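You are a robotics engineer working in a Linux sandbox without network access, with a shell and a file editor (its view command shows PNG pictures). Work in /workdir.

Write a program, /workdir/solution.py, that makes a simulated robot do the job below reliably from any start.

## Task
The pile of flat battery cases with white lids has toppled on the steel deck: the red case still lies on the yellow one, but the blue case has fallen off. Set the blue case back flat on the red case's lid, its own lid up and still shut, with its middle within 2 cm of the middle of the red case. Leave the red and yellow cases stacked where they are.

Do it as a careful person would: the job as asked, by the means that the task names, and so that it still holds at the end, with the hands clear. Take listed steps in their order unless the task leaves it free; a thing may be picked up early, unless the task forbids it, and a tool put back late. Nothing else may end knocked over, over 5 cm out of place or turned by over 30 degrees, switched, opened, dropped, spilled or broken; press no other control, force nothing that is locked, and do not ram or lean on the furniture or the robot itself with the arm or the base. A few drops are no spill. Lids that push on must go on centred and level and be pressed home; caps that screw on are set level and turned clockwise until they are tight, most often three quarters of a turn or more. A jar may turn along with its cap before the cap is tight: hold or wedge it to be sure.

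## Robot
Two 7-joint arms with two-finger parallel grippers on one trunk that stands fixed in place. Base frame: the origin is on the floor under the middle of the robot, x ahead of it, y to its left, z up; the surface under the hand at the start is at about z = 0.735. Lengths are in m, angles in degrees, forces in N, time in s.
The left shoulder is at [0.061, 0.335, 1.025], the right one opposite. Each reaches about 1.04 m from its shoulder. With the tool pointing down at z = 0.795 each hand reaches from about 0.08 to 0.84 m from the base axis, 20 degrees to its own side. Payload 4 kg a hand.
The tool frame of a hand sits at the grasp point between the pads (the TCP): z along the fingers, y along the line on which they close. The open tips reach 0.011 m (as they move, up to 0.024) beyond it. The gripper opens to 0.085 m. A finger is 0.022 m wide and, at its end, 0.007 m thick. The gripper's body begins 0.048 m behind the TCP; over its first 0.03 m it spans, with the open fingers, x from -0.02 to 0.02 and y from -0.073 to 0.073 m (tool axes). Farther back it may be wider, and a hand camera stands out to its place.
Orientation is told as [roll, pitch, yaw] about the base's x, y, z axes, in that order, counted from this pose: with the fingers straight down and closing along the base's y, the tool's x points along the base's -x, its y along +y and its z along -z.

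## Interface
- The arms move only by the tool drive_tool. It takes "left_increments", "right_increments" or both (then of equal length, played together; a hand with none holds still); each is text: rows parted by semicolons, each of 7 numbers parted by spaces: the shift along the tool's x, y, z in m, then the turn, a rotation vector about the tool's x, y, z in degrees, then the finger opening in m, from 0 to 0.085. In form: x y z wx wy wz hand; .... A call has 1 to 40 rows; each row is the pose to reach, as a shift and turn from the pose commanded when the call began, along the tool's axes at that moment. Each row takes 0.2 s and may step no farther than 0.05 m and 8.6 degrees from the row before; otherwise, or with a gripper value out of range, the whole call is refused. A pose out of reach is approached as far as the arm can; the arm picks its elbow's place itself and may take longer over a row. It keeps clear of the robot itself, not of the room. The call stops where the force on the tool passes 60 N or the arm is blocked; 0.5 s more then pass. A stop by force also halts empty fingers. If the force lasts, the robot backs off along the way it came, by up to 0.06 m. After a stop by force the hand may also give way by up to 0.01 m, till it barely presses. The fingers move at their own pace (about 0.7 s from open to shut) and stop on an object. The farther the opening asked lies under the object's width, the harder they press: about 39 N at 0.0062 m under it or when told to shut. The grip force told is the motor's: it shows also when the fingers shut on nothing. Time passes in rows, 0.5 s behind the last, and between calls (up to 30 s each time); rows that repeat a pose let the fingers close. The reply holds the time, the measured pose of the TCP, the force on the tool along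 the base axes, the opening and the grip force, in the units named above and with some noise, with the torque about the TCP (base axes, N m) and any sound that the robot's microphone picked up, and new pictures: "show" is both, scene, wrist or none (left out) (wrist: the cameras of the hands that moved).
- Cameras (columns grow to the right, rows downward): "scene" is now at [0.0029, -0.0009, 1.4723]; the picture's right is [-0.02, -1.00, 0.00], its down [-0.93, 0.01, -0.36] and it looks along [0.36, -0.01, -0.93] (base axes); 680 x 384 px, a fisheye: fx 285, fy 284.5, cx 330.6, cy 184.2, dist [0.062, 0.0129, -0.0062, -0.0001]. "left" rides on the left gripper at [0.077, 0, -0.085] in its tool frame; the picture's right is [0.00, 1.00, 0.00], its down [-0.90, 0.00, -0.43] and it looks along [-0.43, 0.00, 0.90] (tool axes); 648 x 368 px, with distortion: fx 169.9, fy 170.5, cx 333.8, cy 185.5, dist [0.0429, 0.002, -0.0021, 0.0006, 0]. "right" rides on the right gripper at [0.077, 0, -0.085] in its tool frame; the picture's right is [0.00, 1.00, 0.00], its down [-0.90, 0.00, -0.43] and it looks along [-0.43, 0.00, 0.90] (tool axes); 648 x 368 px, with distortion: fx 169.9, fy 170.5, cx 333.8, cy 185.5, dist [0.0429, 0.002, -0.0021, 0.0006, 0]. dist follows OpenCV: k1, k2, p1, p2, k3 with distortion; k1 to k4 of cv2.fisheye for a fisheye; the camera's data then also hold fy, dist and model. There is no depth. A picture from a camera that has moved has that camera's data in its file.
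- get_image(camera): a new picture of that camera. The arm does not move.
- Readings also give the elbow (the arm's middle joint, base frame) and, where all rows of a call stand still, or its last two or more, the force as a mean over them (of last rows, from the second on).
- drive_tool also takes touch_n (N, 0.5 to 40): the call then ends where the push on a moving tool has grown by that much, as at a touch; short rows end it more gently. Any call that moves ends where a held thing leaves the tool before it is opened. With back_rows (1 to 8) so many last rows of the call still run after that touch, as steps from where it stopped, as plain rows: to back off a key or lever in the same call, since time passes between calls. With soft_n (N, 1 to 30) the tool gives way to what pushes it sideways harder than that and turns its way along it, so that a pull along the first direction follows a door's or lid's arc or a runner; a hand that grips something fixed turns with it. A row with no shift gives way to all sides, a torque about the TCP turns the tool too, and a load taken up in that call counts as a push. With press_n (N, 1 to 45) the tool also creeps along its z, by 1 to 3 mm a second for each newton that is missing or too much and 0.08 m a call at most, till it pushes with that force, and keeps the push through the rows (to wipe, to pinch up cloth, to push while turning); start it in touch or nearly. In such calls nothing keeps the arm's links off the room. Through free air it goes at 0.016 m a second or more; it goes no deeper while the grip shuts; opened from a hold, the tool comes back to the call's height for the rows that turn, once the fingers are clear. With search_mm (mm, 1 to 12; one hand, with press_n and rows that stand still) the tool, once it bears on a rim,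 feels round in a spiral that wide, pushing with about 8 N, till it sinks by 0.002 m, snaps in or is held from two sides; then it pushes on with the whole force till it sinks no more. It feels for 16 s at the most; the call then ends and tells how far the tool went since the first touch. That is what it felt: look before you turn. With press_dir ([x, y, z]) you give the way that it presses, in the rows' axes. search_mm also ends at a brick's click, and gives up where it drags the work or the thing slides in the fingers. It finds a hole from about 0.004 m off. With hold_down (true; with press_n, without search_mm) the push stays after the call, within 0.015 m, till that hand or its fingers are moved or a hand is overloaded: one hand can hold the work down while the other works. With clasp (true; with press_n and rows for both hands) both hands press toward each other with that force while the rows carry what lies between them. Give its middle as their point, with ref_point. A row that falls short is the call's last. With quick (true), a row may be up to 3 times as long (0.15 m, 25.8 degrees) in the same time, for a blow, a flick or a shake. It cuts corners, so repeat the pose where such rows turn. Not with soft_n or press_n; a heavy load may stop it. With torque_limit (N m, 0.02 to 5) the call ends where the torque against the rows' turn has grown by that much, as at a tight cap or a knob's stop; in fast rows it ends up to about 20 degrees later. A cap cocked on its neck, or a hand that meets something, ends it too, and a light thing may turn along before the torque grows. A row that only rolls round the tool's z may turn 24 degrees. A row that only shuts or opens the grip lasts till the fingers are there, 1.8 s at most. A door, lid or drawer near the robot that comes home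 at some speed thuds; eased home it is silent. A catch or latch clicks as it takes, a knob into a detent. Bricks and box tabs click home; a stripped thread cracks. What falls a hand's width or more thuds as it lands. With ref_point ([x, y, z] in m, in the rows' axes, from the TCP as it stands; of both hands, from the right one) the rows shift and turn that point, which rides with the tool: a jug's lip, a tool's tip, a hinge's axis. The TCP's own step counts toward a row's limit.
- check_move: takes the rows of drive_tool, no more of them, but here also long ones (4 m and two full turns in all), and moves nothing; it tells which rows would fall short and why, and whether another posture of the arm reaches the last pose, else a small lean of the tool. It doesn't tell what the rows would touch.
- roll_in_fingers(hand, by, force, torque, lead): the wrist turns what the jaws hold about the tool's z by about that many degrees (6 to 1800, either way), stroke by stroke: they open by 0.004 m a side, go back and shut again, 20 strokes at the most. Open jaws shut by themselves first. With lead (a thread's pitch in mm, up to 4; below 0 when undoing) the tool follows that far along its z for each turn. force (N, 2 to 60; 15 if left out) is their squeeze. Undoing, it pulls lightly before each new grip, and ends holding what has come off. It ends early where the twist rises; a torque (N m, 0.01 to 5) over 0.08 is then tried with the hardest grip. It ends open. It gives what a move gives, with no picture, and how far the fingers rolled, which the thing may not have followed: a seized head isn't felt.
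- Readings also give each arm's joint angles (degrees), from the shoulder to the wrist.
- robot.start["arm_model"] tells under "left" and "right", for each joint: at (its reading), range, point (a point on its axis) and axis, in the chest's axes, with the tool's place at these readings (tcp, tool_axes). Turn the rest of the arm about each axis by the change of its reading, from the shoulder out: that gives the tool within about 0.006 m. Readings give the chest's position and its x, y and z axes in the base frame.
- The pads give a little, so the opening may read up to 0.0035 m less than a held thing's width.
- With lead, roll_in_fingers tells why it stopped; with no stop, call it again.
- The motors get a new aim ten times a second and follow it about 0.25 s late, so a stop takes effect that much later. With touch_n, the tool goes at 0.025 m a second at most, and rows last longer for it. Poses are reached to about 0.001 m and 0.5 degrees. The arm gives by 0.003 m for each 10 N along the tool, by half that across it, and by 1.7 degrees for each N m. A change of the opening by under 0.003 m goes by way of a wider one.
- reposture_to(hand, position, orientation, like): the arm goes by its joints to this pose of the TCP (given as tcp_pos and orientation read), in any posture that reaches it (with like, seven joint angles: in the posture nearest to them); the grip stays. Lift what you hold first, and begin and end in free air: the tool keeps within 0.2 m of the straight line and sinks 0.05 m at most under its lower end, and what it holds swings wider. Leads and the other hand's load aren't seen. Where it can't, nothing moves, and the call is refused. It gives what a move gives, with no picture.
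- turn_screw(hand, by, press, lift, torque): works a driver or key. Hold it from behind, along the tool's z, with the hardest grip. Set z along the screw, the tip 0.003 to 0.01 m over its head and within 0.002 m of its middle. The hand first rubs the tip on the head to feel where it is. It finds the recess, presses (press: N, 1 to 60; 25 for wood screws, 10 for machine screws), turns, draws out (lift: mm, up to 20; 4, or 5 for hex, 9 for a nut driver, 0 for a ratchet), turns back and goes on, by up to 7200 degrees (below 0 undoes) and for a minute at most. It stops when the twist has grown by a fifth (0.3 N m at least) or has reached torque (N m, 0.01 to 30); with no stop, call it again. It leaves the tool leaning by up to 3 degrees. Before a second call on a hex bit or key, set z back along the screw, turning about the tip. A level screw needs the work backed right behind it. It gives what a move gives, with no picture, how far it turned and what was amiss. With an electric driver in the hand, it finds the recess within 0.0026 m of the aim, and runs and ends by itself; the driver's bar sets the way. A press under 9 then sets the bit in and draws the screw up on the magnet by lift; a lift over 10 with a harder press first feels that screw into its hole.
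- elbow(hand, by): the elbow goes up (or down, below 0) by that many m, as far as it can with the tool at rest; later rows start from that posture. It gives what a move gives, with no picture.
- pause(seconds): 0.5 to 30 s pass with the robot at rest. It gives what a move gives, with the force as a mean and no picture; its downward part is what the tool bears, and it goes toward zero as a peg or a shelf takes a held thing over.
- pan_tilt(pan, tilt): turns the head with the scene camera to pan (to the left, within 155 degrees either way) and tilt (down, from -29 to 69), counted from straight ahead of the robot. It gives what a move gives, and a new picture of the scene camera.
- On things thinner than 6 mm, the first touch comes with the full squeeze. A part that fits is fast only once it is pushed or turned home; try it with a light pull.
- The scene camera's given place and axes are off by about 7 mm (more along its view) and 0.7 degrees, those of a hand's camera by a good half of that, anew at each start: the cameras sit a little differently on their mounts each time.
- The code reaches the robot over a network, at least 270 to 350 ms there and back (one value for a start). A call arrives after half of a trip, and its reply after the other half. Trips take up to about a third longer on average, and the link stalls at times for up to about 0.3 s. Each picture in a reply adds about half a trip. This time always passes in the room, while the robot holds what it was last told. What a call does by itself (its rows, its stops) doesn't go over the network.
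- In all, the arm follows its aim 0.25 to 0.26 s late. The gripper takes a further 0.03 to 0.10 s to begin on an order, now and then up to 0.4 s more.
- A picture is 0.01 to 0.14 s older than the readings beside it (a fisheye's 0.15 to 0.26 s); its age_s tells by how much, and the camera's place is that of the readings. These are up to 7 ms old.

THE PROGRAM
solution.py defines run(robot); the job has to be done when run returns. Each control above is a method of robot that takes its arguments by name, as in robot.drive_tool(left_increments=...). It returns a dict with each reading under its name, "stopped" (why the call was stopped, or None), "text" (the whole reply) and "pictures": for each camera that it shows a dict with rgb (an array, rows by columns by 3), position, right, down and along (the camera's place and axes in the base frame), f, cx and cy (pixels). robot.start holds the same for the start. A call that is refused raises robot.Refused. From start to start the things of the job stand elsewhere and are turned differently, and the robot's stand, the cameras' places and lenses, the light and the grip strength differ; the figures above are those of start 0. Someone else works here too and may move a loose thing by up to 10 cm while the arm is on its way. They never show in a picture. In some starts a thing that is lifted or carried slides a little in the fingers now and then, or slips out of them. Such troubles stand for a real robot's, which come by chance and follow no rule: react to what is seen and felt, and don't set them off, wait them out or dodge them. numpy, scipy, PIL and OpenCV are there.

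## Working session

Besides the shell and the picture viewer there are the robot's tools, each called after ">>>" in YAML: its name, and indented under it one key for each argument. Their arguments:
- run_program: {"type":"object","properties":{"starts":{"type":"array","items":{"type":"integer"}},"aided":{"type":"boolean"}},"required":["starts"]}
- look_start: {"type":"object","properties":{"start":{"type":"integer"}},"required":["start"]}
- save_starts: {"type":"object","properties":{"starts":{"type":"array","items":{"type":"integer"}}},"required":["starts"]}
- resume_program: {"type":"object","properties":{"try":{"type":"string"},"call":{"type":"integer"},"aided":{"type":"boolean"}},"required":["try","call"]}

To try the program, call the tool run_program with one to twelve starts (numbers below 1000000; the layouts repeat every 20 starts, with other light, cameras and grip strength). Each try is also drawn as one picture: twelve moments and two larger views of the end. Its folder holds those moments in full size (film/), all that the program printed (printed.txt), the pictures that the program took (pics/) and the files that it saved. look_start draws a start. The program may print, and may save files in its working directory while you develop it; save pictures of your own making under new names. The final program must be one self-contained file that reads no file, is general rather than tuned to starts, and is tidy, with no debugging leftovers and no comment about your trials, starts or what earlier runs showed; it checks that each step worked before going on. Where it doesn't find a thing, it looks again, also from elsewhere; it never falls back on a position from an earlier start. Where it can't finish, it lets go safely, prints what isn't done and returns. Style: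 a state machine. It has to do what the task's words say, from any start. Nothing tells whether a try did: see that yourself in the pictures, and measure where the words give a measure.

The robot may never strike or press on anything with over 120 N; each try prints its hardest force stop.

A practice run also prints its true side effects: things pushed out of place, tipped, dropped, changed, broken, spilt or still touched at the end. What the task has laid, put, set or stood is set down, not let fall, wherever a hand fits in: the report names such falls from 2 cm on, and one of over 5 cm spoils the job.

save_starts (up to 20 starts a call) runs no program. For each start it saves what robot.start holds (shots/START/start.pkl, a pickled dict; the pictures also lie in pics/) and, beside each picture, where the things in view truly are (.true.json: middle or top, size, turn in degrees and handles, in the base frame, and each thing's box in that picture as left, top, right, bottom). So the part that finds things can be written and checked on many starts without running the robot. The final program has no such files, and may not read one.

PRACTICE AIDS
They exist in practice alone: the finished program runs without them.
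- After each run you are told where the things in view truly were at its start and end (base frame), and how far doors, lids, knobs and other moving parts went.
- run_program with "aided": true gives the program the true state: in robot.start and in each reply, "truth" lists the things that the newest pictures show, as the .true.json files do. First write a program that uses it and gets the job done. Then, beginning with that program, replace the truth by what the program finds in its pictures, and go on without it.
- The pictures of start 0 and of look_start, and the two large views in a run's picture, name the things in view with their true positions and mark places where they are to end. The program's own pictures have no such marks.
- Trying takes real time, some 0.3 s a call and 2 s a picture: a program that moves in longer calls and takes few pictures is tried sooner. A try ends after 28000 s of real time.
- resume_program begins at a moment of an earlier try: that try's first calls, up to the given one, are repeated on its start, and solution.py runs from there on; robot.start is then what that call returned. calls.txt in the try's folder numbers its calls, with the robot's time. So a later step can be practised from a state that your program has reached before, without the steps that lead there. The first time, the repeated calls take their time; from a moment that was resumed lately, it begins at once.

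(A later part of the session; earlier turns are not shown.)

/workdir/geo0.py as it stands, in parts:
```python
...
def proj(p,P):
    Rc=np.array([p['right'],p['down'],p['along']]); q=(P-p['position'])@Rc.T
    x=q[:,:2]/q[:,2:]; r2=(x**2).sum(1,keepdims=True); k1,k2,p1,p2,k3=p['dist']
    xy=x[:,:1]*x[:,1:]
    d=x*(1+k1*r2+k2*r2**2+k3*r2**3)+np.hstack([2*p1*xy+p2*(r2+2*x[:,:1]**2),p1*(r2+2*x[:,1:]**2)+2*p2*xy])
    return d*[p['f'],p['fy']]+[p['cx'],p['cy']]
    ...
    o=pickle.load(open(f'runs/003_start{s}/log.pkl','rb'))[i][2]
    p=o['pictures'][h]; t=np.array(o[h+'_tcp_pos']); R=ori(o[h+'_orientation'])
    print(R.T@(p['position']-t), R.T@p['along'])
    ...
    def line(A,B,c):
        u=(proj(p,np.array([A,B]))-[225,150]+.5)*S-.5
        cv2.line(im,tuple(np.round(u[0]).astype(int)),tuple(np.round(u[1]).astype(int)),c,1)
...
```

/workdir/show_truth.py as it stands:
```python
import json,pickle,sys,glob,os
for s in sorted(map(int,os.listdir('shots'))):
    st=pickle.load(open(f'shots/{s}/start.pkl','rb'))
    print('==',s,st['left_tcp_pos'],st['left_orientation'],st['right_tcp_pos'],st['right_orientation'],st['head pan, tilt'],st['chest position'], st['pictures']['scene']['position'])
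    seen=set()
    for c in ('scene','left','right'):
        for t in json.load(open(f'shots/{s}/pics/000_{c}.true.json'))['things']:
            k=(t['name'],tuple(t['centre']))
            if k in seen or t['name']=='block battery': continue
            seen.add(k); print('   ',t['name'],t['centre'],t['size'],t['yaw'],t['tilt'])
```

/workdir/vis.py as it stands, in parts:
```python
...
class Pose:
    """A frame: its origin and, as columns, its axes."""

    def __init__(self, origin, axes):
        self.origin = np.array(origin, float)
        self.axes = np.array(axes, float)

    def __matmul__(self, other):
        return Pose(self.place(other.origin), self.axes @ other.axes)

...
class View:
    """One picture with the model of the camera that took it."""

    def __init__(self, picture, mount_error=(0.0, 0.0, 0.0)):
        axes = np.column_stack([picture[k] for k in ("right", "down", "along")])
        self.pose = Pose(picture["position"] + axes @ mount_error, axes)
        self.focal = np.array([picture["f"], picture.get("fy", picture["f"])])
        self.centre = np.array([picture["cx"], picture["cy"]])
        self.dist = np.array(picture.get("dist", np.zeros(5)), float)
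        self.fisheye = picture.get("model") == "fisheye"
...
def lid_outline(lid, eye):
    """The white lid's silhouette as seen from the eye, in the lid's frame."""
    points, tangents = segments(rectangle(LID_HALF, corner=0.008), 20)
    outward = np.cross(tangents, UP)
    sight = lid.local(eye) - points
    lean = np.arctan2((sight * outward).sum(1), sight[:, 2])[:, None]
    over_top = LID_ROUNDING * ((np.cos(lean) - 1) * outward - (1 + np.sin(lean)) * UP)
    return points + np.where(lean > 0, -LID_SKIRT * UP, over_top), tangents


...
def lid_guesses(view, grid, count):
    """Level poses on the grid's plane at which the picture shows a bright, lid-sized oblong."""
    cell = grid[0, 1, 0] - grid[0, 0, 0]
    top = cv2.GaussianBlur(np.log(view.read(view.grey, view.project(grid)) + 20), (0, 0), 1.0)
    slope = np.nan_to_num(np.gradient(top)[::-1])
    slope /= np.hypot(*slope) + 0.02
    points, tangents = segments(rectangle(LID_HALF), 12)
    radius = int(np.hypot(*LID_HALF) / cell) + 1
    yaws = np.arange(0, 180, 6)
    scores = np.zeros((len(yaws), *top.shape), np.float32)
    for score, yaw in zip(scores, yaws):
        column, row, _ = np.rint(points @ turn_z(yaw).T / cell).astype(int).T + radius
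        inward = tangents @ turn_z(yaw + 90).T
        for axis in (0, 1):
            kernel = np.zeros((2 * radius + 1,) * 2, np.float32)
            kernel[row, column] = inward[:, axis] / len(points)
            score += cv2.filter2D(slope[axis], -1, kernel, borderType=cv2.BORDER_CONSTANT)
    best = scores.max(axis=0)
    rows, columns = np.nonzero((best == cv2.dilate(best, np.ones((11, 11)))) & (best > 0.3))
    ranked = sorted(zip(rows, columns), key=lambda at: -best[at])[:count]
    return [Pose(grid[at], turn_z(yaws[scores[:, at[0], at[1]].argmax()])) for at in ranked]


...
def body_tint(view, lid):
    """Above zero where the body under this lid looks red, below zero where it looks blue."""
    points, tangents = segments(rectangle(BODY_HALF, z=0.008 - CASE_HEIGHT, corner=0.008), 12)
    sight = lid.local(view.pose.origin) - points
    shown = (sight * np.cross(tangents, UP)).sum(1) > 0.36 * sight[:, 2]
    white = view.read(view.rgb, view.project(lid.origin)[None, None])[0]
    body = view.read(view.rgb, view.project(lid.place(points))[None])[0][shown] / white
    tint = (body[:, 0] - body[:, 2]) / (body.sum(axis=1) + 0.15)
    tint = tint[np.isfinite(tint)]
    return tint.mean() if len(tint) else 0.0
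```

```bash
cd /workdir; mkdir -p dev; mv t[1-5].py geo0.py exp*.py show_truth.py dev/; cat > main.py <<'E'
"""Set the fallen blue battery case back on the red one.

The head camera finds the white lids and a hand's camera measures each from close by.
The hand grips the blue case's lid across its width, beside the latch tab, carries the
case just over the pile, lowers it until it touches, and checks the result.
"""

from enum import Enum, auto

import cv2
import numpy as np
from scipy.spatial.transform import Rotation

UP = np.array([0.0, 0.0, 1.0])

# The deck and the cases (m). A lid's frame sits in the middle of its top, x along its length.
DECK_Z = 0.735
DECK_CENTRE, DECK_HALF = (0.55, 0.0), (0.40, 0.75)
CASE_HEIGHT = 0.030
RED_TOP_Z = DECK_Z + 2 * CASE_HEIGHT
LID_HALF = np.array([0.0662, 0.0356])
LID_SKIRT = 0.010
LID_ROUNDING = 0.0012
TAB_REACH = 0.011
BODY_HALF = np.array([0.064, 0.033])

# The robot (m).
SHOULDERS = {"left": np.array([0.061, 0.335]), "right": np.array([0.061, -0.335])}
FINGERS_DOWN = np.diag([-1.0, 1.0, -1.0])
PAD_HALF_WIDTH = 0.0096
PAD_THICKNESS = 0.007
TIP_REACH = 0.011
OPEN = 0.085
SQUEEZE = 0.064
HELD_WIDTHS = (0.068, 0.078)

# The job (m, N).
GRIP_OFFSET = 0.037
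GRIP_DEPTH = 0.010
LOOK_Z = RED_TOP_Z + 0.11
PARK_Z = 1.0
PARK_GAP = 0.27
CARRY_GAP = 0.014
TOUCH_N = 3.5
PLACE_TOLERANCE = 0.012
MAX_GRIPS = 7
MAX_STEPS = 120


# ---------------------------------------------------------------- geometry

def wrap(degrees):
    return (degrees + 180) % 360 - 180


def turn_z(degrees):
    return Rotation.from_euler("z", degrees, degrees=True).as_matrix()


class Pose:
    """A frame: its origin and, as columns, its axes."""

    def __init__(self, origin=(0, 0, 0), axes=np.eye(3)):
        self.origin = np.array(origin, float)
        self.axes = np.array(axes, float)

    def __matmul__(self, other):
        return Pose(self.place(other.origin), self.axes @ other.axes)

    def place(self, points):
        return self.origin + np.asarray(points) @ self.axes.T

    def local(self, points):
        return (np.asarray(points) - self.origin) @ self.axes

    def inverse(self):
        return Pose(-self.origin @ self.axes, self.axes.T)

    def shifted(self, shift):
        return Pose(self.origin + shift, self.axes)

    def at_height(self, z):
        return Pose([*self.origin[:2], z], self.axes)

    def nudged(self, step):
        """This frame after a shift and a rotation vector (radians) in its own axes."""
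        return self @ Pose(step[:3], Rotation.from_rotvec(step[3:]).as_matrix())

    def level(self):
        return Pose(self.origin, turn_z(self.yaw))

    def both_ways(self):
        return self, self @ Pose(axes=turn_z(180))

    def distance(self, other):
        return np.linalg.norm(self.origin - other.origin)

    def ground_distance(self, other):
        return np.linalg.norm(self.origin[:2] - other.origin[:2])

    def angle(self, other):
        return np.degrees(Rotation.from_matrix(self.axes.T @ other.axes).magnitude())

    @property
    def z(self):
        return self.origin[2]

    @property
    def yaw(self):
        return np.degrees(np.arctan2(self.axes[1, 0], self.axes[0, 0]))

    @property
    def tilt(self):
        return np.degrees(np.arccos(min(1.0, abs(self.axes[2, 2]))))


GRIP_ON_LID = Pose([GRIP_OFFSET, 0, -GRIP_DEPTH], np.diag([1.0, -1.0, -1.0]))
LOOK_AT_LID = Pose([-0.025, 0, 0], GRIP_ON_LID.axes)


def path_between(start, goal, step, turn_step=8.0, spin=None):
    """Evenly spaced poses up to the goal, turning about the vertical by spin on the way."""
    spin = wrap(goal.yaw - start.yaw) if spin is None else spin
    lean = Rotation.from_matrix(turn_z(-spin) @ goal.axes @ start.axes.T).as_rotvec()
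    turn = np.hypot(spin, np.degrees(np.linalg.norm(lean)))
    count = int(np.ceil(max(1, start.distance(goal) / step, turn / turn_step)))
    return [Pose(start.origin + share * (goal.origin - start.origin),
                 turn_z(share * spin) @ Rotation.from_rotvec(share * lean).as_matrix() @ start.axes)
            for share in np.arange(1, count + 1) / count]


def rectangle(half, z=0.0, corner=0.0):
    """The sides +x, +y, -x, -y as lines, anticlockwise from above, short of the corners."""
    x, y = half
    sides = [[(x, corner - y, z), (x, y - corner, z)], [(x - corner, y, z), (corner - x, y, z)]]
    return np.vstack([sides, np.multiply(sides, [-1, -1, 1])])


def along_lines(lines, count):
    """Points and unit tangents, so many on each (from, to) line."""
    span = lines[:, 1] - lines[:, 0]
    share = (np.arange(count) + 0.5) / count
    points = lines[:, :1] + share[:, None] * span[:, None]
    tangents = span / np.linalg.norm(span, axis=1, keepdims=True)
    return points.reshape(-1, 3), np.repeat(tangents, count, axis=0)


def flat_grid(centre, half, cell, z):
    x, y = (centre[k] + np.arange(-half[k], half[k] + cell / 2, cell) for k in (0, 1))
    return np.stack([*np.meshgrid(x, y), np.full((len(y), len(x)), z)], axis=-1)


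def lowest_point(lid):
    """The height of the lowest corner of the case under this lid."""
    return lid.place(rectangle(BODY_HALF, -CASE_HEIGHT)[:, 0])[:, 2].min()


# ---------------------------------------------------------------- vision

class View:
    """One picture with the model of the camera that took it."""

    def __init__(self, picture):
        axes = np.column_stack([picture[key] for key in ("right", "down", "along")])
        self.pose = Pose(picture["position"], axes)
        self.focal = np.array([picture["f"], picture.get("fy", picture["f"])])
        self.centre = np.array([picture["cx"], picture["cy"]])
        self.dist = np.array(picture.get("dist", np.zeros(5)), float)
        self.fisheye = picture.get("model") == "fisheye"
        self.rgb = cv2.GaussianBlur(picture["rgb"].astype(np.float32), (0, 0), 0.6)
        self.grey = self.rgb.mean(axis=2)

    def project(self, points):
        local = self.pose.local(points)
        flat = local[..., :2] / np.maximum(local[..., 2:], 1e-4)
        r2 = (flat ** 2).sum(-1, keepdims=True) + 1e-12
        if self.fisheye:
            angle = np.arctan(np.sqrt(r2))
            flat = flat * angle * np.polyval([*self.dist[3::-1], 1.0], angle ** 2) / np.sqrt(r2)
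        else:
            k1, k2, p1, p2, k3 = self.dist
            flat = (flat * np.polyval([k3, k2, k1, 1.0], r2)
                    + 2 * flat[..., :1] * flat[..., 1:] * [p1, p2] + (r2 + 2 * flat ** 2) * [p2, p1])
        return flat * self.focal + self.centre

    def read(self, pixels, colour=False):
        """The picture's values at these pixels; NaN outside it."""
        table = np.clip(pixels, -9, 9999).astype(np.float32)
        table = table if table.ndim == 3 else table.reshape(1, -1, 2)
        values = cv2.remap(self.rgb if colour else self.grey, table, None, cv2.INTER_LINEAR,
                           borderValue=(np.nan,) * 4)
        return values.reshape(pixels.shape[:-1] + values.shape[2:])

    def sample(self, points, colour=False):
        return self.read(self.project(points), colour)

    def leftward(self, points, tangents):
        """Unit vectors in the picture that point to the left of each edge."""
        along = self.project(points + 1e-3 * tangents) - self.project(points)
        return along[:, ::-1] * [1, -1] / (np.linalg.norm(along, axis=1, keepdims=True) + 1e-9)


def find_edges(view, points, tangents, reach):
    """Search so many pixels across each model edge for a step that is bright on its left."""
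    pixels, normals = view.project(points), view.leftward(points, tangents)
    offsets = np.arange(-reach - 1.5, reach + 1.6, 0.5)
    profile = view.read(pixels[:, None] + offsets[:, None] * normals[:, None])
    rise, offsets = np.nan_to_num(profile[:, 4:] - profile[:, :-4]), offsets[2:-2]
    is_peak = (rise[:, 1:-1] >= rise[:, :-2]) & (rise[:, 1:-1] >= rise[:, 2:])
    nearness = np.exp(-0.7 * (offsets[1:-1] / reach) ** 2)
    merit = np.sqrt(np.maximum(rise[:, 1:-1], 0)) * is_peak * nearness
    row, best = np.arange(len(points)), merit.argmax(axis=1) + 1
    before, peak, after = (rise[row, best + k] for k in (-1, 0, 1))
    found = offsets[best] + 0.25 * (after - before) / (np.abs(2 * peak - before - after) + 1e-6)
    contrast = peak / (np.nan_to_num(profile[row, best + 2]) + 20)
    weights = np.clip((contrast - 0.015) / 0.05, 0, 1) * (merit.max(axis=1) > 0)
    return pixels + np.clip(found, -reach, reach)[:, None] * normals, normals, weights


def fit_edges(view, start, outline, leeway, reaches):
    """Move a frame until its outline lies on the picture's edges; tell which points do."""
    step, leeway = np.zeros(6), np.asarray(leeway, float)
    for reach in reaches:
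        pose = start.nudged(step)
        points, tangents = outline(pose)
        edges, normals, weights = find_edges(view, pose.place(points), tangents @ pose.axes.T, reach)

        def misfit(trial):
            return ((view.project(start.nudged(trial).place(points)) - edges) * normals).sum(1)

        errors = misfit(step)
        slopes = np.column_stack([(misfit(step + 1e-5 * unit) - errors) / 1e-5 for unit in np.eye(6)])
        change = np.zeros(6)
        for softness in reach * np.array([1.0, 0.5, 0.3, 0.25]):
            trusted = slopes.T * weights / (1 + ((errors + slopes @ change) / softness) ** 2) ** 2
            change = -np.linalg.lstsq(trusted @ slopes + np.diag(leeway ** -2),
                                      trusted @ errors + step / leeway ** 2, rcond=None)[0]
        step = step + change
    return start.nudged(step), weights * (np.abs(misfit(step)) < 1.0)


def lid_outline(lid, eye):
    """The white lid's silhouette as seen from the eye, in the lid's frame."""
    points, tangents = along_lines(rectangle(LID_HALF, corner=0.008), 20)
    outward = np.cross(tangents, UP)
    sight = lid.local(eye) - points
    lean = np.arctan2((sight * outward).sum(1), sight[:, 2])[:, None]
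    over_top = LID_ROUNDING * ((np.cos(lean) - 1) * outward - (1 + np.sin(lean)) * UP)
    return points + np.where(lean > 0, -LID_SKIRT * UP, over_top), tangents


def fit_lid(view, guess, leeway=(0.02, 0.02, 0.02, 0.1, 0.1, 0.2), reaches=(8, 6, 4, 3, 2)):
    """The lid's pose near a guess, and for each of its sides the share that is seen."""
    lid, support = fit_edges(view, guess, lambda pose: lid_outline(pose, view.pose.origin),
                             leeway, reaches)
    return lid, support.reshape(4, -1).mean(axis=1)


def lid_guesses(view, grid, count):
    """Level poses on the grid's plane at which the picture shows a bright, lid-sized oblong."""
    cell = grid[0, 1, 0] - grid[0, 0, 0]
    top = cv2.GaussianBlur(np.log(view.sample(grid) + 20), (0, 0), 1.0)
    slope = np.nan_to_num(np.gradient(top)[::-1])
    slope /= np.hypot(*slope) + 0.02
    points, tangents = along_lines(rectangle(LID_HALF), 12)
    radius = int(np.hypot(*LID_HALF) / cell) + 1
    yaws = np.arange(0, 180, 6)
    scores = np.zeros((len(yaws), *top.shape), np.float32)
    for score, yaw in zip(scores, yaws):
        columns, rows, _ = np.rint(points @ turn_z(yaw).T / cell).astype(int).T + radius
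        inward = tangents @ turn_z(yaw + 90).T
        for axis in (0, 1):
            kernel = np.zeros((2 * radius + 1,) * 2, np.float32)
            kernel[rows, columns] = inward[:, axis] / len(points)
            score += cv2.filter2D(slope[axis], -1, kernel, borderType=cv2.BORDER_CONSTANT)
    best, best_yaw = scores.max(axis=0), yaws[scores.argmax(axis=0)]
    peaks = zip(*np.nonzero((best == cv2.dilate(best, np.ones((11, 11)))) & (best > 0.3)))
    return [Pose(grid[at], turn_z(best_yaw[at])) for at in sorted(peaks, key=lambda at: -best[at])[:count]]


def lid_white(view, lid):
    """The colour of the lit part of the lid."""
    inside = view.sample(lid.place(flat_grid((0, 0), LID_HALF - 0.01, 0.008, 0)), colour=True)
    return np.percentile(np.nan_to_num(inside), 80, axis=(0, 1)) + 1


def looks_like_lid(view, lid):
    """Whether the inside of this outline is plain and outshines what lies around it."""
    inside = view.sample(lid.place(flat_grid((0, 0), LID_HALF - 0.01, 0.004, 0)))
    if not np.isfinite(inside).all():
        return False
    rings = [view.sample(lid.place(along_lines(rectangle(LID_HALF + margin), 12)[0]))
             for margin in (-0.008, 0.014, 0.028)]
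    standing_out = np.mean(rings[0] > 1.06 * np.fmax(rings[1], rings[2]))
    return standing_out > 0.6 and np.percentile(inside, 3) > 0.75 * np.percentile(inside, 90)


def distinct_lids(view, fits):
    """Of (lid, support) pairs the convincing ones, best first and one for each place."""
    lids = []
    for lid, seen in sorted(fits, key=lambda fit: -fit[1].mean()):
        if (seen.mean() > 0.68 and looks_like_lid(view, lid)
                and all(lid.ground_distance(other) > 0.03 for other in lids)):
            lids.append(lid)
    return lids


def lids_from_afar(view):
    grid = flat_grid(DECK_CENTRE, DECK_HALF, 0.004, RED_TOP_Z - CASE_HEIGHT / 2)
    leeway = (0.02, 0.02, 0.02, 1e-3, 1e-3, 0.2)
    return distinct_lids(view, [fit_lid(view, guess, leeway, (3, 2.5, 2, 1.5))
                                for guess in lid_guesses(view, grid, 8)])


def lids_from_close(view, centre):
    grids = [flat_grid(centre, (0.24, 0.24), 0.003, DECK_Z + layers * CASE_HEIGHT) for layers in (1, 2, 3)]
    return distinct_lids(view, [fit_lid(view, guess) for grid in grids
                                for guess in lid_guesses(view, grid, 3)])


def redness(view, lid):
    """Above zero where the body under this lid looks red, below zero where it looks blue."""
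    points, tangents = along_lines(rectangle(BODY_HALF, 0.008 - CASE_HEIGHT, corner=0.008), 12)
    sight = lid.local(view.pose.origin) - points
    shown = (sight * np.cross(tangents, UP)).sum(1) > 0.36 * sight[:, 2]
    body = view.sample(lid.place(points), colour=True)[shown] / lid_white(view, lid)
    return np.nansum((body[:, 0] - body[:, 2]) / (body.sum(axis=1) + 0.15)) / max(1, len(body))


def end_face_shift(view, lid, colour, white):
    """How far the body's red or blue +x end shows from where this lid's pose has it, or None."""
    expected = np.array([BODY_HALF[0], 0.0])
    grid = flat_grid(expected, (0.025, 0.06), 0.001, 0.007 - CASE_HEIGHT)
    red, green, blue = np.moveaxis(view.sample(lid.place(grid), colour=True) / white + 0.03, -1, 0)
    mask = (red > 1.35 * green) & (blue > 0.7 * green) if colour == "red" else blue > 1.35 * red
    count, _, boxes, middles = cv2.connectedComponentsWithStats(mask.astype(np.uint8))
    for label in range(1, count):
        if 1.4 < boxes[label, cv2.CC_STAT_HEIGHT] * 0.001 / BODY_HALF[1] < 2.4:
            return grid[0, 0, :2] + 0.001 * middles[label] - expected
    return None


def mount_error(view):
    """How far a hand's camera sits from its stated place, judged by the open finger pads.

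    The view's pose and the result are in the tool's frame. Also tells how well the pads matched.
    """
    x, y, z = PAD_HALF_WIDTH, OPEN / 2, TIP_REACH
    lines = np.array([[(-x, y, z - 0.03), (-x, y, z - 0.006)],
                      [(0.006 - x, y, z), (x - 0.004, y, z)],
                      [(x, y + 0.002, z), (x, y + PAD_THICKNESS - 0.001, z)]])
    points, tangents = along_lines(np.vstack([lines, lines[:, ::-1] * [1, -1, 1]]), 12)
    shifts = np.mgrid[-10:11:1.0, -10:11:1.0, -21:22:1.5].reshape(3, -1).T / 1000 @ view.pose.axes.T
    pixels, across = view.project(points + shifts[:, None]), 1.5 * view.leftward(points, tangents)
    outside, inside = view.read(pixels + across), view.read(pixels - across)
    best = shifts[np.argmax(np.nan_to_num((outside - inside) / (outside + 20)).mean(axis=1))]
    pads, support = fit_edges(view, Pose(best), lambda _: (points, tangents),
                              [0.005] * 3 + [1e-4] * 3, (2.5, 2, 2))
    return -pads.origin, support.reshape(2, -1).mean(axis=1).min()


# ---------------------------------------------------------------- the arms

class Arm:
    """One arm with its gripper and camera. Both arms share the newest readings."""

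    def __init__(self, robot, side, readings):
        self.robot, self.side, self.readings = robot, side, readings
        self.opening = OPEN
        self.wrist_sign = np.sign(robot.start["arm_model"][side]["axis"][6][2])
        self.pad_pictures = []
        self.camera_error, self.pad_match = np.zeros(3), 0.0
        self.view = self.take_view(robot.start["pictures"][side])

    @property
    def pose(self):
        turn = Rotation.from_euler("xyz", self.readings[f"{self.side}_orientation"], degrees=True)
        return Pose(self.readings[f"{self.side}_tcp_pos"], turn.as_matrix() @ FINGERS_DOWN)

    @property
    def width(self):
        return self.readings[f"{self.side}_grip_width"]

    def take_view(self, picture):
        """The picture with its camera's place corrected; averaging blurs all but the fingers."""
        if self.width > OPEN - 0.001 and self.pad_match < 0.9:
            self.pad_pictures.append(picture["rgb"])
            pads = View({**picture, "rgb": np.mean(self.pad_pictures, axis=0)})
            pads.pose = self.pose.inverse() @ pads.pose
            error, match = mount_error(pads)
            if match > max(self.pad_match, 0.6):
                self.camera_error, self.pad_match = error, match
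        view = View(picture)
        view.pose = view.pose.shifted(self.pose.axes @ self.camera_error)
        return view

    def span(self, pose):
        return np.linalg.norm(pose.origin[:2] - SHOULDERS[self.side])

    def wrist_change(self, start, goal):
        """About how far the last joint turns between two poses, going the short way round."""
        (x0, y0), (x1, y1) = (pose.origin[:2] - SHOULDERS[self.side] for pose in (start, goal))
        swing = np.degrees(np.arctan2(y1, x1) - np.arctan2(y0, x0))
        return self.wrist_sign * (wrap(goal.yaw - start.yaw) - swing)

    def wrist_angle(self, goal):
        return self.readings[f"{self.side}_joint angles"][6] + self.wrist_change(self.pose, goal)

    def spin_to(self, goal):
        """The turn about the vertical to the goal, the way round that the last joint allows."""
        angle = self.wrist_angle(goal)
        return wrap(goal.yaw - self.pose.yaw) + self.wrist_sign * (wrap(angle) - angle)

    def rows(self, path):
        steps = [self.pose.inverse() @ pose for pose in path]
        rows = [[*step.origin, *Rotation.from_matrix(step.axes).as_rotvec(degrees=True), self.opening]
                for step in steps]
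        return {f"{self.side}_increments": ";".join(" ".join(f"{v:.5f}" for v in row) for row in rows)}

    def can_reach(self, first, *others):
        path = path_between(self.pose, first, 0.3, 60, self.spin_to(first))
        for goal in others:
            path += path_between(path[-1], goal, 0.3, 60)
        return "fall short" not in self.robot.check_move(**self.rows(path))["text"]

    def move(self, goal, step=0.04, spin=None, look=True, **options):
        """Go straight to the goal, settle and look. Returns why it stopped early, or None."""
        while True:
            start = self.pose
            path = path_between(start, goal, step, spin=spin)
            last = len(path) <= 20
            path = path[:20]
            shown = {"show": "wrist"} if look else {}
            reply = self.robot.drive_tool(**self.rows(path + path[-1:] * 2), **shown, **options)
            self.readings.update(reply)
            if look:
                self.view = self.take_view(reply["pictures"][self.side])
            if last or reply["stopped"]:
                return reply["stopped"]
            if not self.is_at(path[-1], 0.02, 8):
                return "out of reach"
            spin = None if spin is None else spin - wrap(self.pose.yaw - start.yaw)

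    def is_at(self, goal, distance=0.003, angle=2.0):
        return self.pose.distance(goal) < distance and self.pose.angle(goal) < angle

    def set_opening(self, opening):
        self.opening = opening
        self.move(self.pose)

    def rise_to(self, z):
        if self.pose.z < z - 0.01:
            self.move(self.pose.at_height(z), step=0.025, look=False)

    def travel(self, goal):
        """Go to a pose above the work by way of free air."""
        self.rise_to(LOOK_Z)
        return self.move(goal, spin=self.spin_to(goal))

    def park(self, work):
        """Make room for the other arm to work at these poses."""
        outward = np.sign(SHOULDERS[self.side][1])
        x, y, z = self.pose.origin
        clear_y = outward * max(outward * pose.origin[1] + PARK_GAP for pose in work)
        if outward * (clear_y - y) > 0.02:
            self.rise_to(LOOK_Z)
            self.move(Pose([min(x, 0.5), clear_y, max(z, PARK_Z)], self.pose.axes))


# ---------------------------------------------------------------- the job

class State(Enum):
    SEARCH = auto()
    INSPECT = auto()
    PLAN = auto()
    APPROACH = auto()
    GRIP = auto()
    LIFT = auto()
    CARRY = auto()
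    SET_DOWN = auto()
    RELEASE = auto()
    VERIFY = auto()
    PUT_BACK = auto()
    FIND_AGAIN = auto()
    DONE = auto()
    FAILED = auto()


class Job:
    """The state machine: each state is the method of its name and returns the next state."""

    def __init__(self, robot):
        self.robot = robot
        self.readings = dict(robot.start)
        self.arms = [Arm(robot, side, self.readings) for side in SHOULDERS]
        self.arm = None
        self.viewpoints = self.look_around()
        self.leads = []
        self.red = None
        self.blue = None
        self.held = None
        self.grips = 0
        self.trouble = "too many steps"

    def run(self):
        state = State.SEARCH
        for _ in range(MAX_STEPS):
            try:
                state = getattr(self, state.name.lower())()
            except self.robot.Refused as refusal:
                state = self.retry(State.FAILED, f"a call was refused: {refusal}")
            if state in (State.DONE, State.FAILED):
                break
        self.withdraw()
        if state is State.DONE:
            print(f"Done: the blue case lies shut on the red one, "
                  f"{1000 * self.blue.ground_distance(self.red):.0f} mm off its middle.")
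        else:
            print(f"Not done: the blue case is not confirmed on the red one ({self.trouble}).")

    def retry(self, state, trouble):
        self.trouble = trouble
        print(f"{trouble}; next: {state.name}")
        return state

    # -- finding the cases

    def look_around(self):
        """Yield one wide view after another: from the head, then from each hand over the deck."""
        for sweep in range(2):
            for pan in (0, 30, -30):
                reply = self.robot.pan_tilt(pan=pan, tilt=60)
                self.readings.update(reply)
                yield View(reply["pictures"]["scene"])
            for arm in self.arms:
                y = SHOULDERS[arm.side][1] * (1.1 - 0.6 * sweep)
                self.arm = None
                arm.travel(Pose([0.5, y, PARK_Z], FINGERS_DOWN))
                yield arm.view

    def is_red(self, lid):
        return lid.tilt < 5 and abs(lid.z - RED_TOP_Z) < 0.012

    def take_arm(self, arm, work):
        self.arm = arm
        next(other for other in self.arms if other is not arm).park(work)

    def search(self):
        view = next(self.viewpoints, None)
        if view is None:
            return self.retry(State.FAILED, f"the {'blue' if self.red else 'red'} case is not to be seen")
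        known = [lid for lid in (self.red, self.blue) if lid]
        lids = [lid for lid in lids_from_afar(view)
                if all(lid.ground_distance(other) > 0.045 for other in known)][:3]
        self.leads = sorted(lids, key=lambda lid: -redness(view, lid))
        if not self.leads:
            return State.SEARCH
        work = known + self.leads
        self.take_arm(min(self.arms, key=lambda arm: max(map(arm.span, work))), work)
        return State.INSPECT

    def inspect(self):
        """Look down on the next lead and tell by the lid's height which case it is."""
        lead = self.leads.pop(0)
        looks = [(way.level() @ LOOK_AT_LID).at_height(LOOK_Z) for way in lead.both_ways()]
        self.arm.travel(min(looks, key=lambda look: abs(wrap(self.arm.wrist_angle(look)))))
        lids = lids_from_close(self.arm.view, lead.origin)
        if self.red:
            lids = [lid for lid in lids if not self.is_red(lid)]
        if lids:
            lid = min(lids, key=lead.ground_distance)
            if lid.ground_distance(lead) > 0.035:
                self.leads.insert(0, lid)
            elif self.is_red(lid):
                self.red = lid.level()
            else:
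                self.blue = lid.level() if lid.tilt < 3 else lid
        if self.red and self.blue:
            return State.PLAN
        return State.INSPECT if self.leads else State.SEARCH

    def find_again(self):
        """The blue case is not where it was thought to be: look at that place, then around."""
        self.held = None
        if self.arm.opening < OPEN:
            self.arm.set_opening(OPEN)
        self.leads, self.blue = [self.blue], None
        self.viewpoints = self.look_around()
        return State.INSPECT

    # -- picking up

    def crowding(self, lid):
        """The share of the room for the fingers at this lid's +x end that other things take."""
        room = np.concatenate([flat_grid((GRIP_OFFSET, side * 0.057), (0.02, 0.015), 0.005, 0.015)
                               for side in (-1, 1)])
        points, view = lid.place(room), self.arm.view
        dark = view.sample(points) < 0.25 * lid_white(view, lid).mean()
        on_red = self.red.local(points)
        pile = (np.abs(on_red[..., :2]) < LID_HALF + [0.003, TAB_REACH]).all(-1) & (on_red[..., 2] < 0)
        return dark.mean() + 3 * pile.mean()

    def plan(self):
        """Choose the hand, the end to grip and the way round to lay the case."""
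        if self.grips >= MAX_GRIPS:
            return self.retry(State.FAILED, "no grip brought the case home")
        crowding = [self.crowding(lid) for lid in self.blue.both_ways()]
        for arm in sorted(self.arms, key=lambda arm: arm is not self.arm):
            self.take_arm(arm, [self.red, self.blue])
            choices = []
            for blue, crowd in zip(self.blue.both_ways(), crowding):
                for red in self.red.both_ways():
                    grip, lay = blue @ GRIP_ON_LID, red.shifted(CASE_HEIGHT * UP) @ GRIP_ON_LID
                    wrist = wrap(arm.wrist_angle(grip))
                    strain = max(abs(wrist), abs(wrist + arm.wrist_change(grip, lay)))
                    cost = 2000 * crowd + strain + 2 * abs(wrap(red.yaw - blue.yaw))
                    choices.append((cost, blue, red, grip, lay))
            for _, blue, red, grip, lay in sorted(choices, key=lambda choice: choice[0]):
                over = lay.shifted(2 * CARRY_GAP * UP)
                if arm.can_reach(grip.at_height(over.z), grip, grip.at_height(over.z), over, lay):
                    self.blue, self.red = blue, red
                    return State.APPROACH
        return self.retry(State.FAILED, "neither hand reaches both cases")

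    def blue_in_view(self):
        """Measure the blue lid again with the hand's newest picture; False if it has gone."""
        lid, seen = fit_lid(self.arm.view, self.blue)
        if min(seen[[0, 1, 3]]) < 0.45 or lid.distance(self.blue) > 0.012 or lid.angle(self.blue) > 10:
            return False
        self.blue = lid.level() if lid.tilt < 3 else lid
        return True

    def approach(self):
        arm = self.arm
        arm.travel((self.blue @ GRIP_ON_LID).at_height(LOOK_Z))
        for _ in range(4):
            if not self.blue_in_view():
                return self.retry(State.FIND_AGAIN, "the blue case has moved")
            ready = self.blue @ Pose(0.036 * UP) @ GRIP_ON_LID
            if arm.is_at(ready, 0.002, 1.5):
                return State.GRIP
            near = arm.pose.distance(ready) < 0.02
            arm.move(ready, step=0.01 if near else 0.025)
        return State.GRIP if arm.is_at(ready, 0.004, 3) else self.retry(State.FIND_AGAIN, "cannot line up")

    def grip(self):
        arm, grip = self.arm, self.blue @ GRIP_ON_LID
        self.grips += 1
        stopped = arm.move(grip, step=0.005, touch_n=TOUCH_N)
        if stopped and arm.pose.distance(grip) > 0.005:
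            return self.retry(State.FIND_AGAIN, "the fingers met something on the way down")
        if not self.blue_in_view() or arm.pose.distance(self.blue @ GRIP_ON_LID) > 0.007:
            return self.retry(State.FIND_AGAIN, "the blue case is not between the fingers")
        arm.set_opening(SQUEEZE)
        self.held = arm.pose.inverse() @ self.blue
        if not self.still_held():
            return self.retry(State.FIND_AGAIN, f"the grip did not take (opening {arm.width:.3f} m)")
        self.source = self.blue
        return State.LIFT

    # -- carrying and setting down

    def still_held(self):
        """Whether the case is in the fingers; measures how it sits there."""
        arm = self.arm
        self.blue = arm.pose @ self.held
        if not HELD_WIDTHS[0] < arm.width < HELD_WIDTHS[1]:
            return False
        guesses = [self.blue.nudged([x, 0, z, 0, pitch, 0])
                   for x in (0, -0.012, 0.012) for z in (0, -0.008) for pitch in (0, -0.2)]
        fits = [fit_lid(arm.view, guess) for guess in guesses]
        lid, seen = max(fits, key=lambda fit: fit[1][[0, 1, 3]].sum() - 20 * fit[0].distance(self.blue))
        if min(seen[[0, 1, 3]]) > 0.4:
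            self.blue, self.held = lid, arm.pose.inverse() @ lid
        return True

    def bring(self, lid, step, **options):
        """Move the held case to this pose of its lid. Returns why it stopped early, or None."""
        return self.arm.move(lid @ self.held.inverse(), step=step, **options)

    def goal(self, gap=0.0):
        return self.red.shifted((CASE_HEIGHT + gap) * UP)

    def lift(self):
        away = (self.blue.origin - self.red.origin) * [1, 1, 0]
        self.bring(self.blue.shifted(0.012 * UP + 0.02 * away), step=0.006)
        if not self.still_held():
            return self.retry(State.FIND_AGAIN, "the case slipped out as it was lifted")
        rise = self.red.z + CARRY_GAP - lowest_point(self.blue)
        self.bring(self.blue.shifted(max(rise, 0) * UP), step=0.02)
        if not self.still_held():
            return self.retry(State.FIND_AGAIN, "the case slipped out as it was lifted")
        return State.CARRY

    def carry(self):
        """Bring the case level over the red one, making up for any slide in the fingers."""
        for _ in range(5):
            over = self.goal(CARRY_GAP)
            if self.blue.distance(over) < 0.003 and self.blue.angle(over) < 2:
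                break
            if lowest_point(self.blue) < self.red.z + CARRY_GAP / 2:
                over = self.blue.level().at_height(over.z + 0.002)
            self.bring(over, step=0.025)
            if not self.still_held():
                return self.retry(State.FIND_AGAIN, "the case slipped out on the way")
        shift = end_face_shift(self.arm.view, self.red, "red", lid_white(self.arm.view, self.blue))
        if shift is None or np.linalg.norm(shift) > 0.007:
            return self.retry(State.PUT_BACK, "the red case is not where it was")
        if self.blue.ground_distance(self.red) > 0.008 or self.blue.tilt > 5:
            return self.retry(State.PUT_BACK, "the case cannot be brought level over the red one")
        return State.SET_DOWN

    def set_down(self):
        self.bring(self.goal(-0.006), step=0.002, touch_n=TOUCH_N)
        if not self.still_held():
            return self.retry(State.FIND_AGAIN, "the case slipped out as it was lowered")
        if abs(self.blue.z - self.goal().z) > 0.005 or self.blue.tilt > 4:
            return self.retry(State.CARRY, "the case does not rest flat on the red lid")
        return State.RELEASE

    def let_go(self):
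        self.arm.set_opening(OPEN)
        self.held = None
        self.arm.move(self.arm.pose @ Pose(-0.036 * UP), step=0.012)

    def release(self):
        self.let_go()
        return State.VERIFY

    def verify(self):
        """Check that the blue body lies shut under its lid and centred on the red case."""
        if not self.blue_in_view():
            return self.retry(State.FIND_AGAIN, "the blue case did not stay where it was laid")
        view = self.arm.view
        white = lid_white(view, self.blue)
        shifts = [end_face_shift(view, self.blue, "blue", white), end_face_shift(view, self.red, "red", white)]
        print("verify", shifts)
        flat = self.blue.tilt < 3 and abs(self.blue.z - self.goal().z) < 0.005
        if flat and self.blue.ground_distance(self.red) < PLACE_TOLERANCE:
            return State.DONE
        return self.retry(State.FIND_AGAIN, "the blue case is not flat and centred")

    def lay_back(self):
        """Lay the held case down where it was picked up."""
        self.bring(self.blue.at_height(max(self.blue.z, self.goal(CARRY_GAP).z)), step=0.01)
        self.bring(self.source.at_height(self.goal(CARRY_GAP).z), step=0.025)
        self.bring(self.source.shifted(-0.006 * UP), step=0.004, touch_n=TOUCH_N)
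        self.blue = self.arm.pose @ self.held
        self.let_go()

    def put_back(self):
        self.lay_back()
        self.leads, self.red, self.blue = [self.red, self.blue], None, None
        self.viewpoints = self.look_around()
        return State.INSPECT

    def withdraw(self):
        if self.held:
            self.lay_back()
        for arm in self.arms:
            arm.rise_to(LOOK_Z + 0.02)


def run(robot):
    Job(robot).run()
E
cat > logwrap.py <<'E'

import pickle as _pk
class _Log:
    def __init__(s, r):
        s._r=r; s.start=r.start; s.Refused=r.Refused; s.log=[('start',{},r.start)]
    def __getattr__(s, n):
        f=getattr(s._r,n)
        def g(**k):
            o=f(**k); s.log.append((n,k,o)); return o
        return g
def _fmt(p): return None if p is None else f"{np.round(p.origin,4).tolist()} y{p.yaw:.1f} t{p.tilt:.1f}"
_trace=[]
def _wrap(name):
    f=getattr(Job,name)
    def g(self):
        r=f(self)
        _trace.append(f"#{len(self.robot.log)-1} {self.readings['clock']} {name}->{r.name} {self.arm and self.arm.side} red {_fmt(self.red)} blue {_fmt(self.blue)} held {_fmt(self.held)} pad {self.arm and round(float(self.arm.pad_match),2)} stop={self.readings['stopped']}")
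        return r
    setattr(Job,name,g)
for _s in State:
    if hasattr(Job,_s.name.lower()): _wrap(_s.name.lower())
_run=run
def run(robot):
    L=_Log(robot)
    try: _run(L)
    finally:
        _pk.dump(L.log,open('log.pkl','wb')); open('trace.txt','w').write('\n'.join(_trace)+'\n')
E
cat > dev/t6.py <<'E'
import sys;sys.path.insert(0,'.')
import pickle,json,time
from main import *
bad=0
for s in range(20):
    st=pickle.load(open(f'shots/{s}/start.pkl','rb'))
    T=json.load(open(f'shots/{s}/pics/000_scene.true.json'))['things']
    tr={('B' if t['yaw']==130 else 'R'):t for t in T if t['name']=='battery case' and (t['yaw']==130 or t['centre'][2]>.76)}
    out=[]
    for c in ('scene','left','right'):
        v=View(st['pictures'][c]); L=lids_from_afar(v)
        out.append(''.join(([k for k in tr if np.linalg.norm(l.origin[:2]-tr[k]['centre'][:2])<.04] or ['X'])[0] for l in sorted(L,key=lambda l:-redness(v,l))))
    class R: start=st
    A=[Arm(R,h,st) for h in SHOULDERS]
    print(s,out,[round(float(a.pad_match),2) for a in A],end=' | ')
E
python3 dev/t6.py; cat main.py logwrap.py > solution.py
```

```text
0 ['RB', 'RB', 'RB'] [0.94, 0.97] | 1 ['RB', '', 'B'] [0.97, 0.97] | 2 ['RB', 'RB', 'B'] [0.94, 0.94] | 3 ['RB', 'R', 'RB'] [1.0, 0.94] | 4 ['RB', 'RB', ''] [0.64, 0.94] | 5 ['RB', 'R', 'B'] [0.97, 1.0] | 6 ['RXB', 'RB', 'RB'] [0.97, 1.0] | 7 ['RB', 'RB', 'RB'] [0.92, 0.97] | 8 ['RB', 'R', 'B'] [1.0, 0.94] | 9 ['RB', '', 'B'] [0.94, 0.94] | 10 ['RB', 'RB', 'B'] [1.0, 0.97] | 11 ['RB', 'R', 'RB'] [0.97, 0.97] | 12 ['RXB', 'RB', 'B'] [1.0, 0.92] | 13 ['RB', 'R', 'B'] [0.92, 0.94] | 14 ['RB', 'RB', 'B'] [1.0, 1.0] | 15 ['RB', '', ''] [0.94, 1.0] | 16 ['RB', 'R', 'RB'] [0.94, 1.0] | 17 ['RB', 'RB', 'RB'] [0.97, 0.94] | 18 ['RB', 'R', 'B'] [0.97, 0.93] | 19 ['RB', 'RB',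 'RB'] [0.94, 0.97] | 
```

```bash
cd /workdir; cat > dev/t7.py <<'E'
import sys;sys.path.insert(0,'.')
import pickle,json,time,glob
from main import *
from PIL import Image
np.set_printoptions(precision=2,suppress=True,linewidth=160)
items=[]
for s in range(20):
    st=pickle.load(open(f'shots/{s}/start.pkl','rb'))
    items.append((s,st['pictures']['scene'],json.load(open(f'shots/{s}/pics/000_scene.true.json'))['things']))
for f in glob.glob('runs/003*/log.pkl'):
    L=pickle.load(open(f,'rb'))
    for i in (1,2): items.append((f[5:-8],L[i][2]['pictures']['scene'],L[0][2]['truth']))
T_,F_=[],[]
for s,pic,T in items:
    v=View(pic); grid=flat_grid(DECK_CENTRE, DECK_HALF, 0.004, .78)
    for g in lid_guesses(v,grid,8):
        lid,seen=fit_lid(v,g,(0.02, 0.02, 0.02, 1e-3, 1e-3, 0.2),(3, 2.5, 2, 1.5))
        inside = v.sample(lid.place(flat_grid((0, 0), LID_HALF - 0.01, 0.004, 0)))
        rings = [v.sample(lid.place(along_lines(rectangle(LID_HALF + m), 12)[0])) for m in (-0.008, 0.014, 0.028)]
        so=np.mean(rings[0] > 1.06 * np.fmax(rings[1], rings[2]))
        d=min(np.linalg.norm(lid.origin[:2]-t['centre'][:2]) for t in T if t['name']=='battery case')
        r=[seen.mean(),seen.min(),so,np.percentile(inside,3)/np.percentile(inside,90),*lid.origin]
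        if d<.03 and seen.mean()>.65: T_.append(r)
        elif d>.05 and seen.mean()>.55 and r[3]>.7: F_.append(r); print(s,np.array(r))
print(len(T_),np.sort(np.array(T_),0)[:5])
E
python3 dev/t7.py
```

```text
0 [0.65 0.45 0.56 0.87 0.84 0.61 0.79]
0 [0.71 0.01 0.5  0.94 0.86 0.02 0.78]
0 [ 0.6   0.    0.48  0.89  0.69 -0.63  0.78]
0 [ 0.67  0.    0.48  0.85  0.7  -0.04  0.78]
1 [0.62 0.35 0.58 0.88 0.89 0.51 0.79]
1 [ 0.65  0.    0.54  0.73  0.89 -0.03  0.78]
2 [0.65 0.35 0.54 0.88 0.85 0.56 0.79]
2 [ 0.57  0.    0.62  0.81  0.7  -0.27  0.78]
3 [0.56 0.   0.6  0.92 0.87 0.51 0.78]
3 [ 0.69  0.    0.31  0.95  0.87 -0.1   0.78]
4 [0.6  0.15 0.56 0.89 0.86 0.56 0.78]
5 [ 0.67  0.03  0.58  0.86  0.75 -0.05  0.78]
6 [0.69 0.35 0.6  0.86 0.82 0.48 0.79]
6 [0.63 0.07 0.54 0.87 0.83 0.09 0.78]
6 [ 0.64  0.03  0.33  0.95  0.83 -0.1   0.78]
6 [0.59 0.19 0.62 0.76 0.92 0.1  0.78]
7 [0.66 0.45 0.54 0.88 0.86 0.55 0.79]
8 [0.64 0.45 0.58 0.93 0.84 0.61 0.79]
8 [ 0.71  0.04  0.58  0.81  0.68 -0.19  0.78]
8 [0.63 0.   0.5  0.84 0.85 0.08 0.78]
9 [0.57 0.26 0.58 0.91 0.84 0.56 0.79]
10 [ 0.69  0.01  0.58  0.84  0.7  -0.05  0.79]
10 [ 0.57  0.    0.52  0.85  0.88 -0.    0.78]
10 [ 0.68  0.    0.5   0.84  0.69 -0.12  0.79]
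10 [ 0.65  0.    0.52  0.96  0.66 -0.09  0.8 ]
11 [0.66 0.   0.42 0.9  0.57 0.11 0.75]
11 [ 0.67  0.    0.23  0.97  0.87 -0.01  0.78]
12 [0.61 0.4  0.54 0.89 0.82 0.56 0.79]
12 [ 0.62  0.    0.48  0.94  0.83 -0.03  0.78]
12 [ 0.73  0.    0.6   0.81  0.69 -0.06  0.77]
12 [ 0.63  0.04  0.52  0.89  0.67 -0.64  0.78]
13 [0.63 0.35 0.56 0.91 0.87 0.56 0.79]
14 [0.69 0.4  0.58 0.88 0.85 0.54 0.79]
14 [ 0.61  0.    0.44  0.9   0.87 -0.12  0.78]
14 [0.58 0.   0.5  0.88 0.87 0.16 0.78]
15 [0.73 0.4  0.54 0.91 0.83 0.54 0.79]
15 [0.56 0.2  0.58 0.93 0.67 0.2  0.8 ]
15 [ 0.6   0.22  0.46  0.97  0.84 -0.29  0.78]
15 [ 0.55  0.    0.29  0.96  0.84 -0.05  0.78]
17 [0.56 0.3  0.71 0.83 0.91 0.63 0.78]
17 [ 0.58  0.    0.44  0.85  0.73 -0.59  0.78]
19 [0.65 0.35 0.56 0.92 0.88 0.49 0.79]
003_start5 [ 0.63  0.    0.62  0.72  0.76 -0.06  0.77]
003_start5 [ 0.56  0.01  0.52  0.88  0.72 -0.66  0.78]
003_start5 [ 0.68  0.    0.42  0.79  0.75 -0.07  0.78]
003_start19 [0.57 0.3  0.54 0.87 0.87 0.49 0.79]
003_start0 [0.66 0.35 0.58 0.87 0.85 0.61 0.79]
003_start0 [0.58 0.4  0.58 0.94 0.69 0.15 0.79]
003_start0 [0.68 0.   0.52 0.95 0.87 0.02 0.78]
003_start0 [ 0.58  0.01  0.46  0.87  0.68 -0.63  0.79]
003_start0 [ 0.58  0.04  0.48  0.87  0.68 -0.63  0.79]
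003_start0 [ 0.67  0.01  0.33  0.94  0.86 -0.01  0.78]
003_start8 [0.69 0.45 0.58 0.89 0.85 0.61 0.79]
003_start8 [ 0.66  0.01  0.65  0.83  0.69 -0.16  0.78]
003_start8 [ 0.61  0.1   0.35  0.75  0.83 -0.35  0.77]
003_start8 [0.64 0.45 0.58 0.9  0.85 0.61 0.79]
003_start2 [0.71 0.5  0.52 0.88 0.85 0.56 0.79]
003_start2 [ 0.69  0.05  0.4   0.78  0.7  -0.08  0.78]
003_start2 [ 0.68  0.    0.27  0.96  0.87 -0.05  0.78]
003_start2 [ 0.57  0.    0.46  0.84  0.68 -0.68  0.79]
003_start2 [ 0.68  0.    0.38  0.8   0.7  -0.08  0.78]
003_start4 [0.64 0.35 0.56 0.9  0.84 0.56 0.79]
003_start4 [ 0.61  0.    0.54  0.95  0.86 -0.    0.78]
003_start4 [ 0.59  0.01  0.31  0.96  0.86 -0.05  0.78]
003_start4 [ 0.56  0.    0.6   0.77  0.7  -0.57  0.78]
003_start1 [0.57 0.2  0.58 0.87 0.89 0.51 0.79]
003_start1 [ 0.69  0.15  0.56  0.74  0.89 -0.03  0.78]
003_start9 [0.64 0.4  0.54 0.87 0.84 0.56 0.79]
003_start9 [ 0.69  0.    0.31  0.94  0.86 -0.04  0.78]
003_start14 [0.71 0.45 0.56 0.91 0.85 0.55 0.79]
003_start14 [0.61 0.   0.6  0.86 0.7  0.13 0.79]
003_start14 [0.56 0.   0.52 0.77 0.87 0.12 0.78]
003_start14 [ 0.72  0.    0.29  0.95  0.87 -0.06  0.78]
003_start14 [ 0.7   0.01  0.5   0.84  0.7  -0.09  0.79]
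003_start3 [0.6  0.41 0.6  0.92 0.86 0.51 0.79]
003_start3 [ 0.7   0.    0.29  0.94  0.87 -0.1   0.78]
003_start3 [ 0.72  0.01  0.31  0.94  0.87 -0.1   0.78]
78 [[ 0.7   0.    0.9   0.85  0.34 -0.33  0.74]
 [ 0.75  0.    0.92  0.88  0.35 -0.33  0.75]
 [ 0.75  0.    1.    0.89  0.35 -0.33  0.75]
 [ 0.75  0.    1.    0.89  0.35 -0.28  0.75]
 [ 0.75  0.05  1.    0.9   0.35 -0.23  0.75]]
```

```bash
cd /workdir; python3 - <<'E'
s=open('main.py').read()
a=s.index('def looks_like_lid'); b=s.index('def lids_from_afar')
s=s[:a]+'''def standing_out(view, lid):
    """The share of its border along which a plain oblong outshines what lies around it."""
    inside = view.sample(lid.place(flat_grid((0, 0), LID_HALF - 0.01, 0.004, 0)))
    if not np.isfinite(inside).all() or np.percentile(inside, 3) < 0.7 * np.percentile(inside, 90):
        return 0.0
    rings = [view.sample(lid.place(along_lines(rectangle(LID_HALF + margin), 12)[0]))
             for margin in (-0.008, 0.014, 0.028)]
    return np.mean(rings[0] > 1.06 * np.fmax(rings[1], rings[2]))


def distinct_lids(view, fits):
    """Of (lid, support) pairs the convincing lids, best first and one for each place."""
    rated = [(seen.mean() * standing_out(view, lid), lid) for lid, seen in fits]
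    lids = []
    for rating, lid in sorted(rated, key=lambda pair: -pair[0]):
        if rating > 0.55 and all(lid.ground_distance(other) > 0.03 for other in lids):
            lids.append(lid)
    return lids


'''+s[b:]
open('main.py','w').write(s)
E
python3 dev/t6.py | tr '|' '\n' | grep -c X; cat main.py logwrap.py > solution.py
```

```text
0
```

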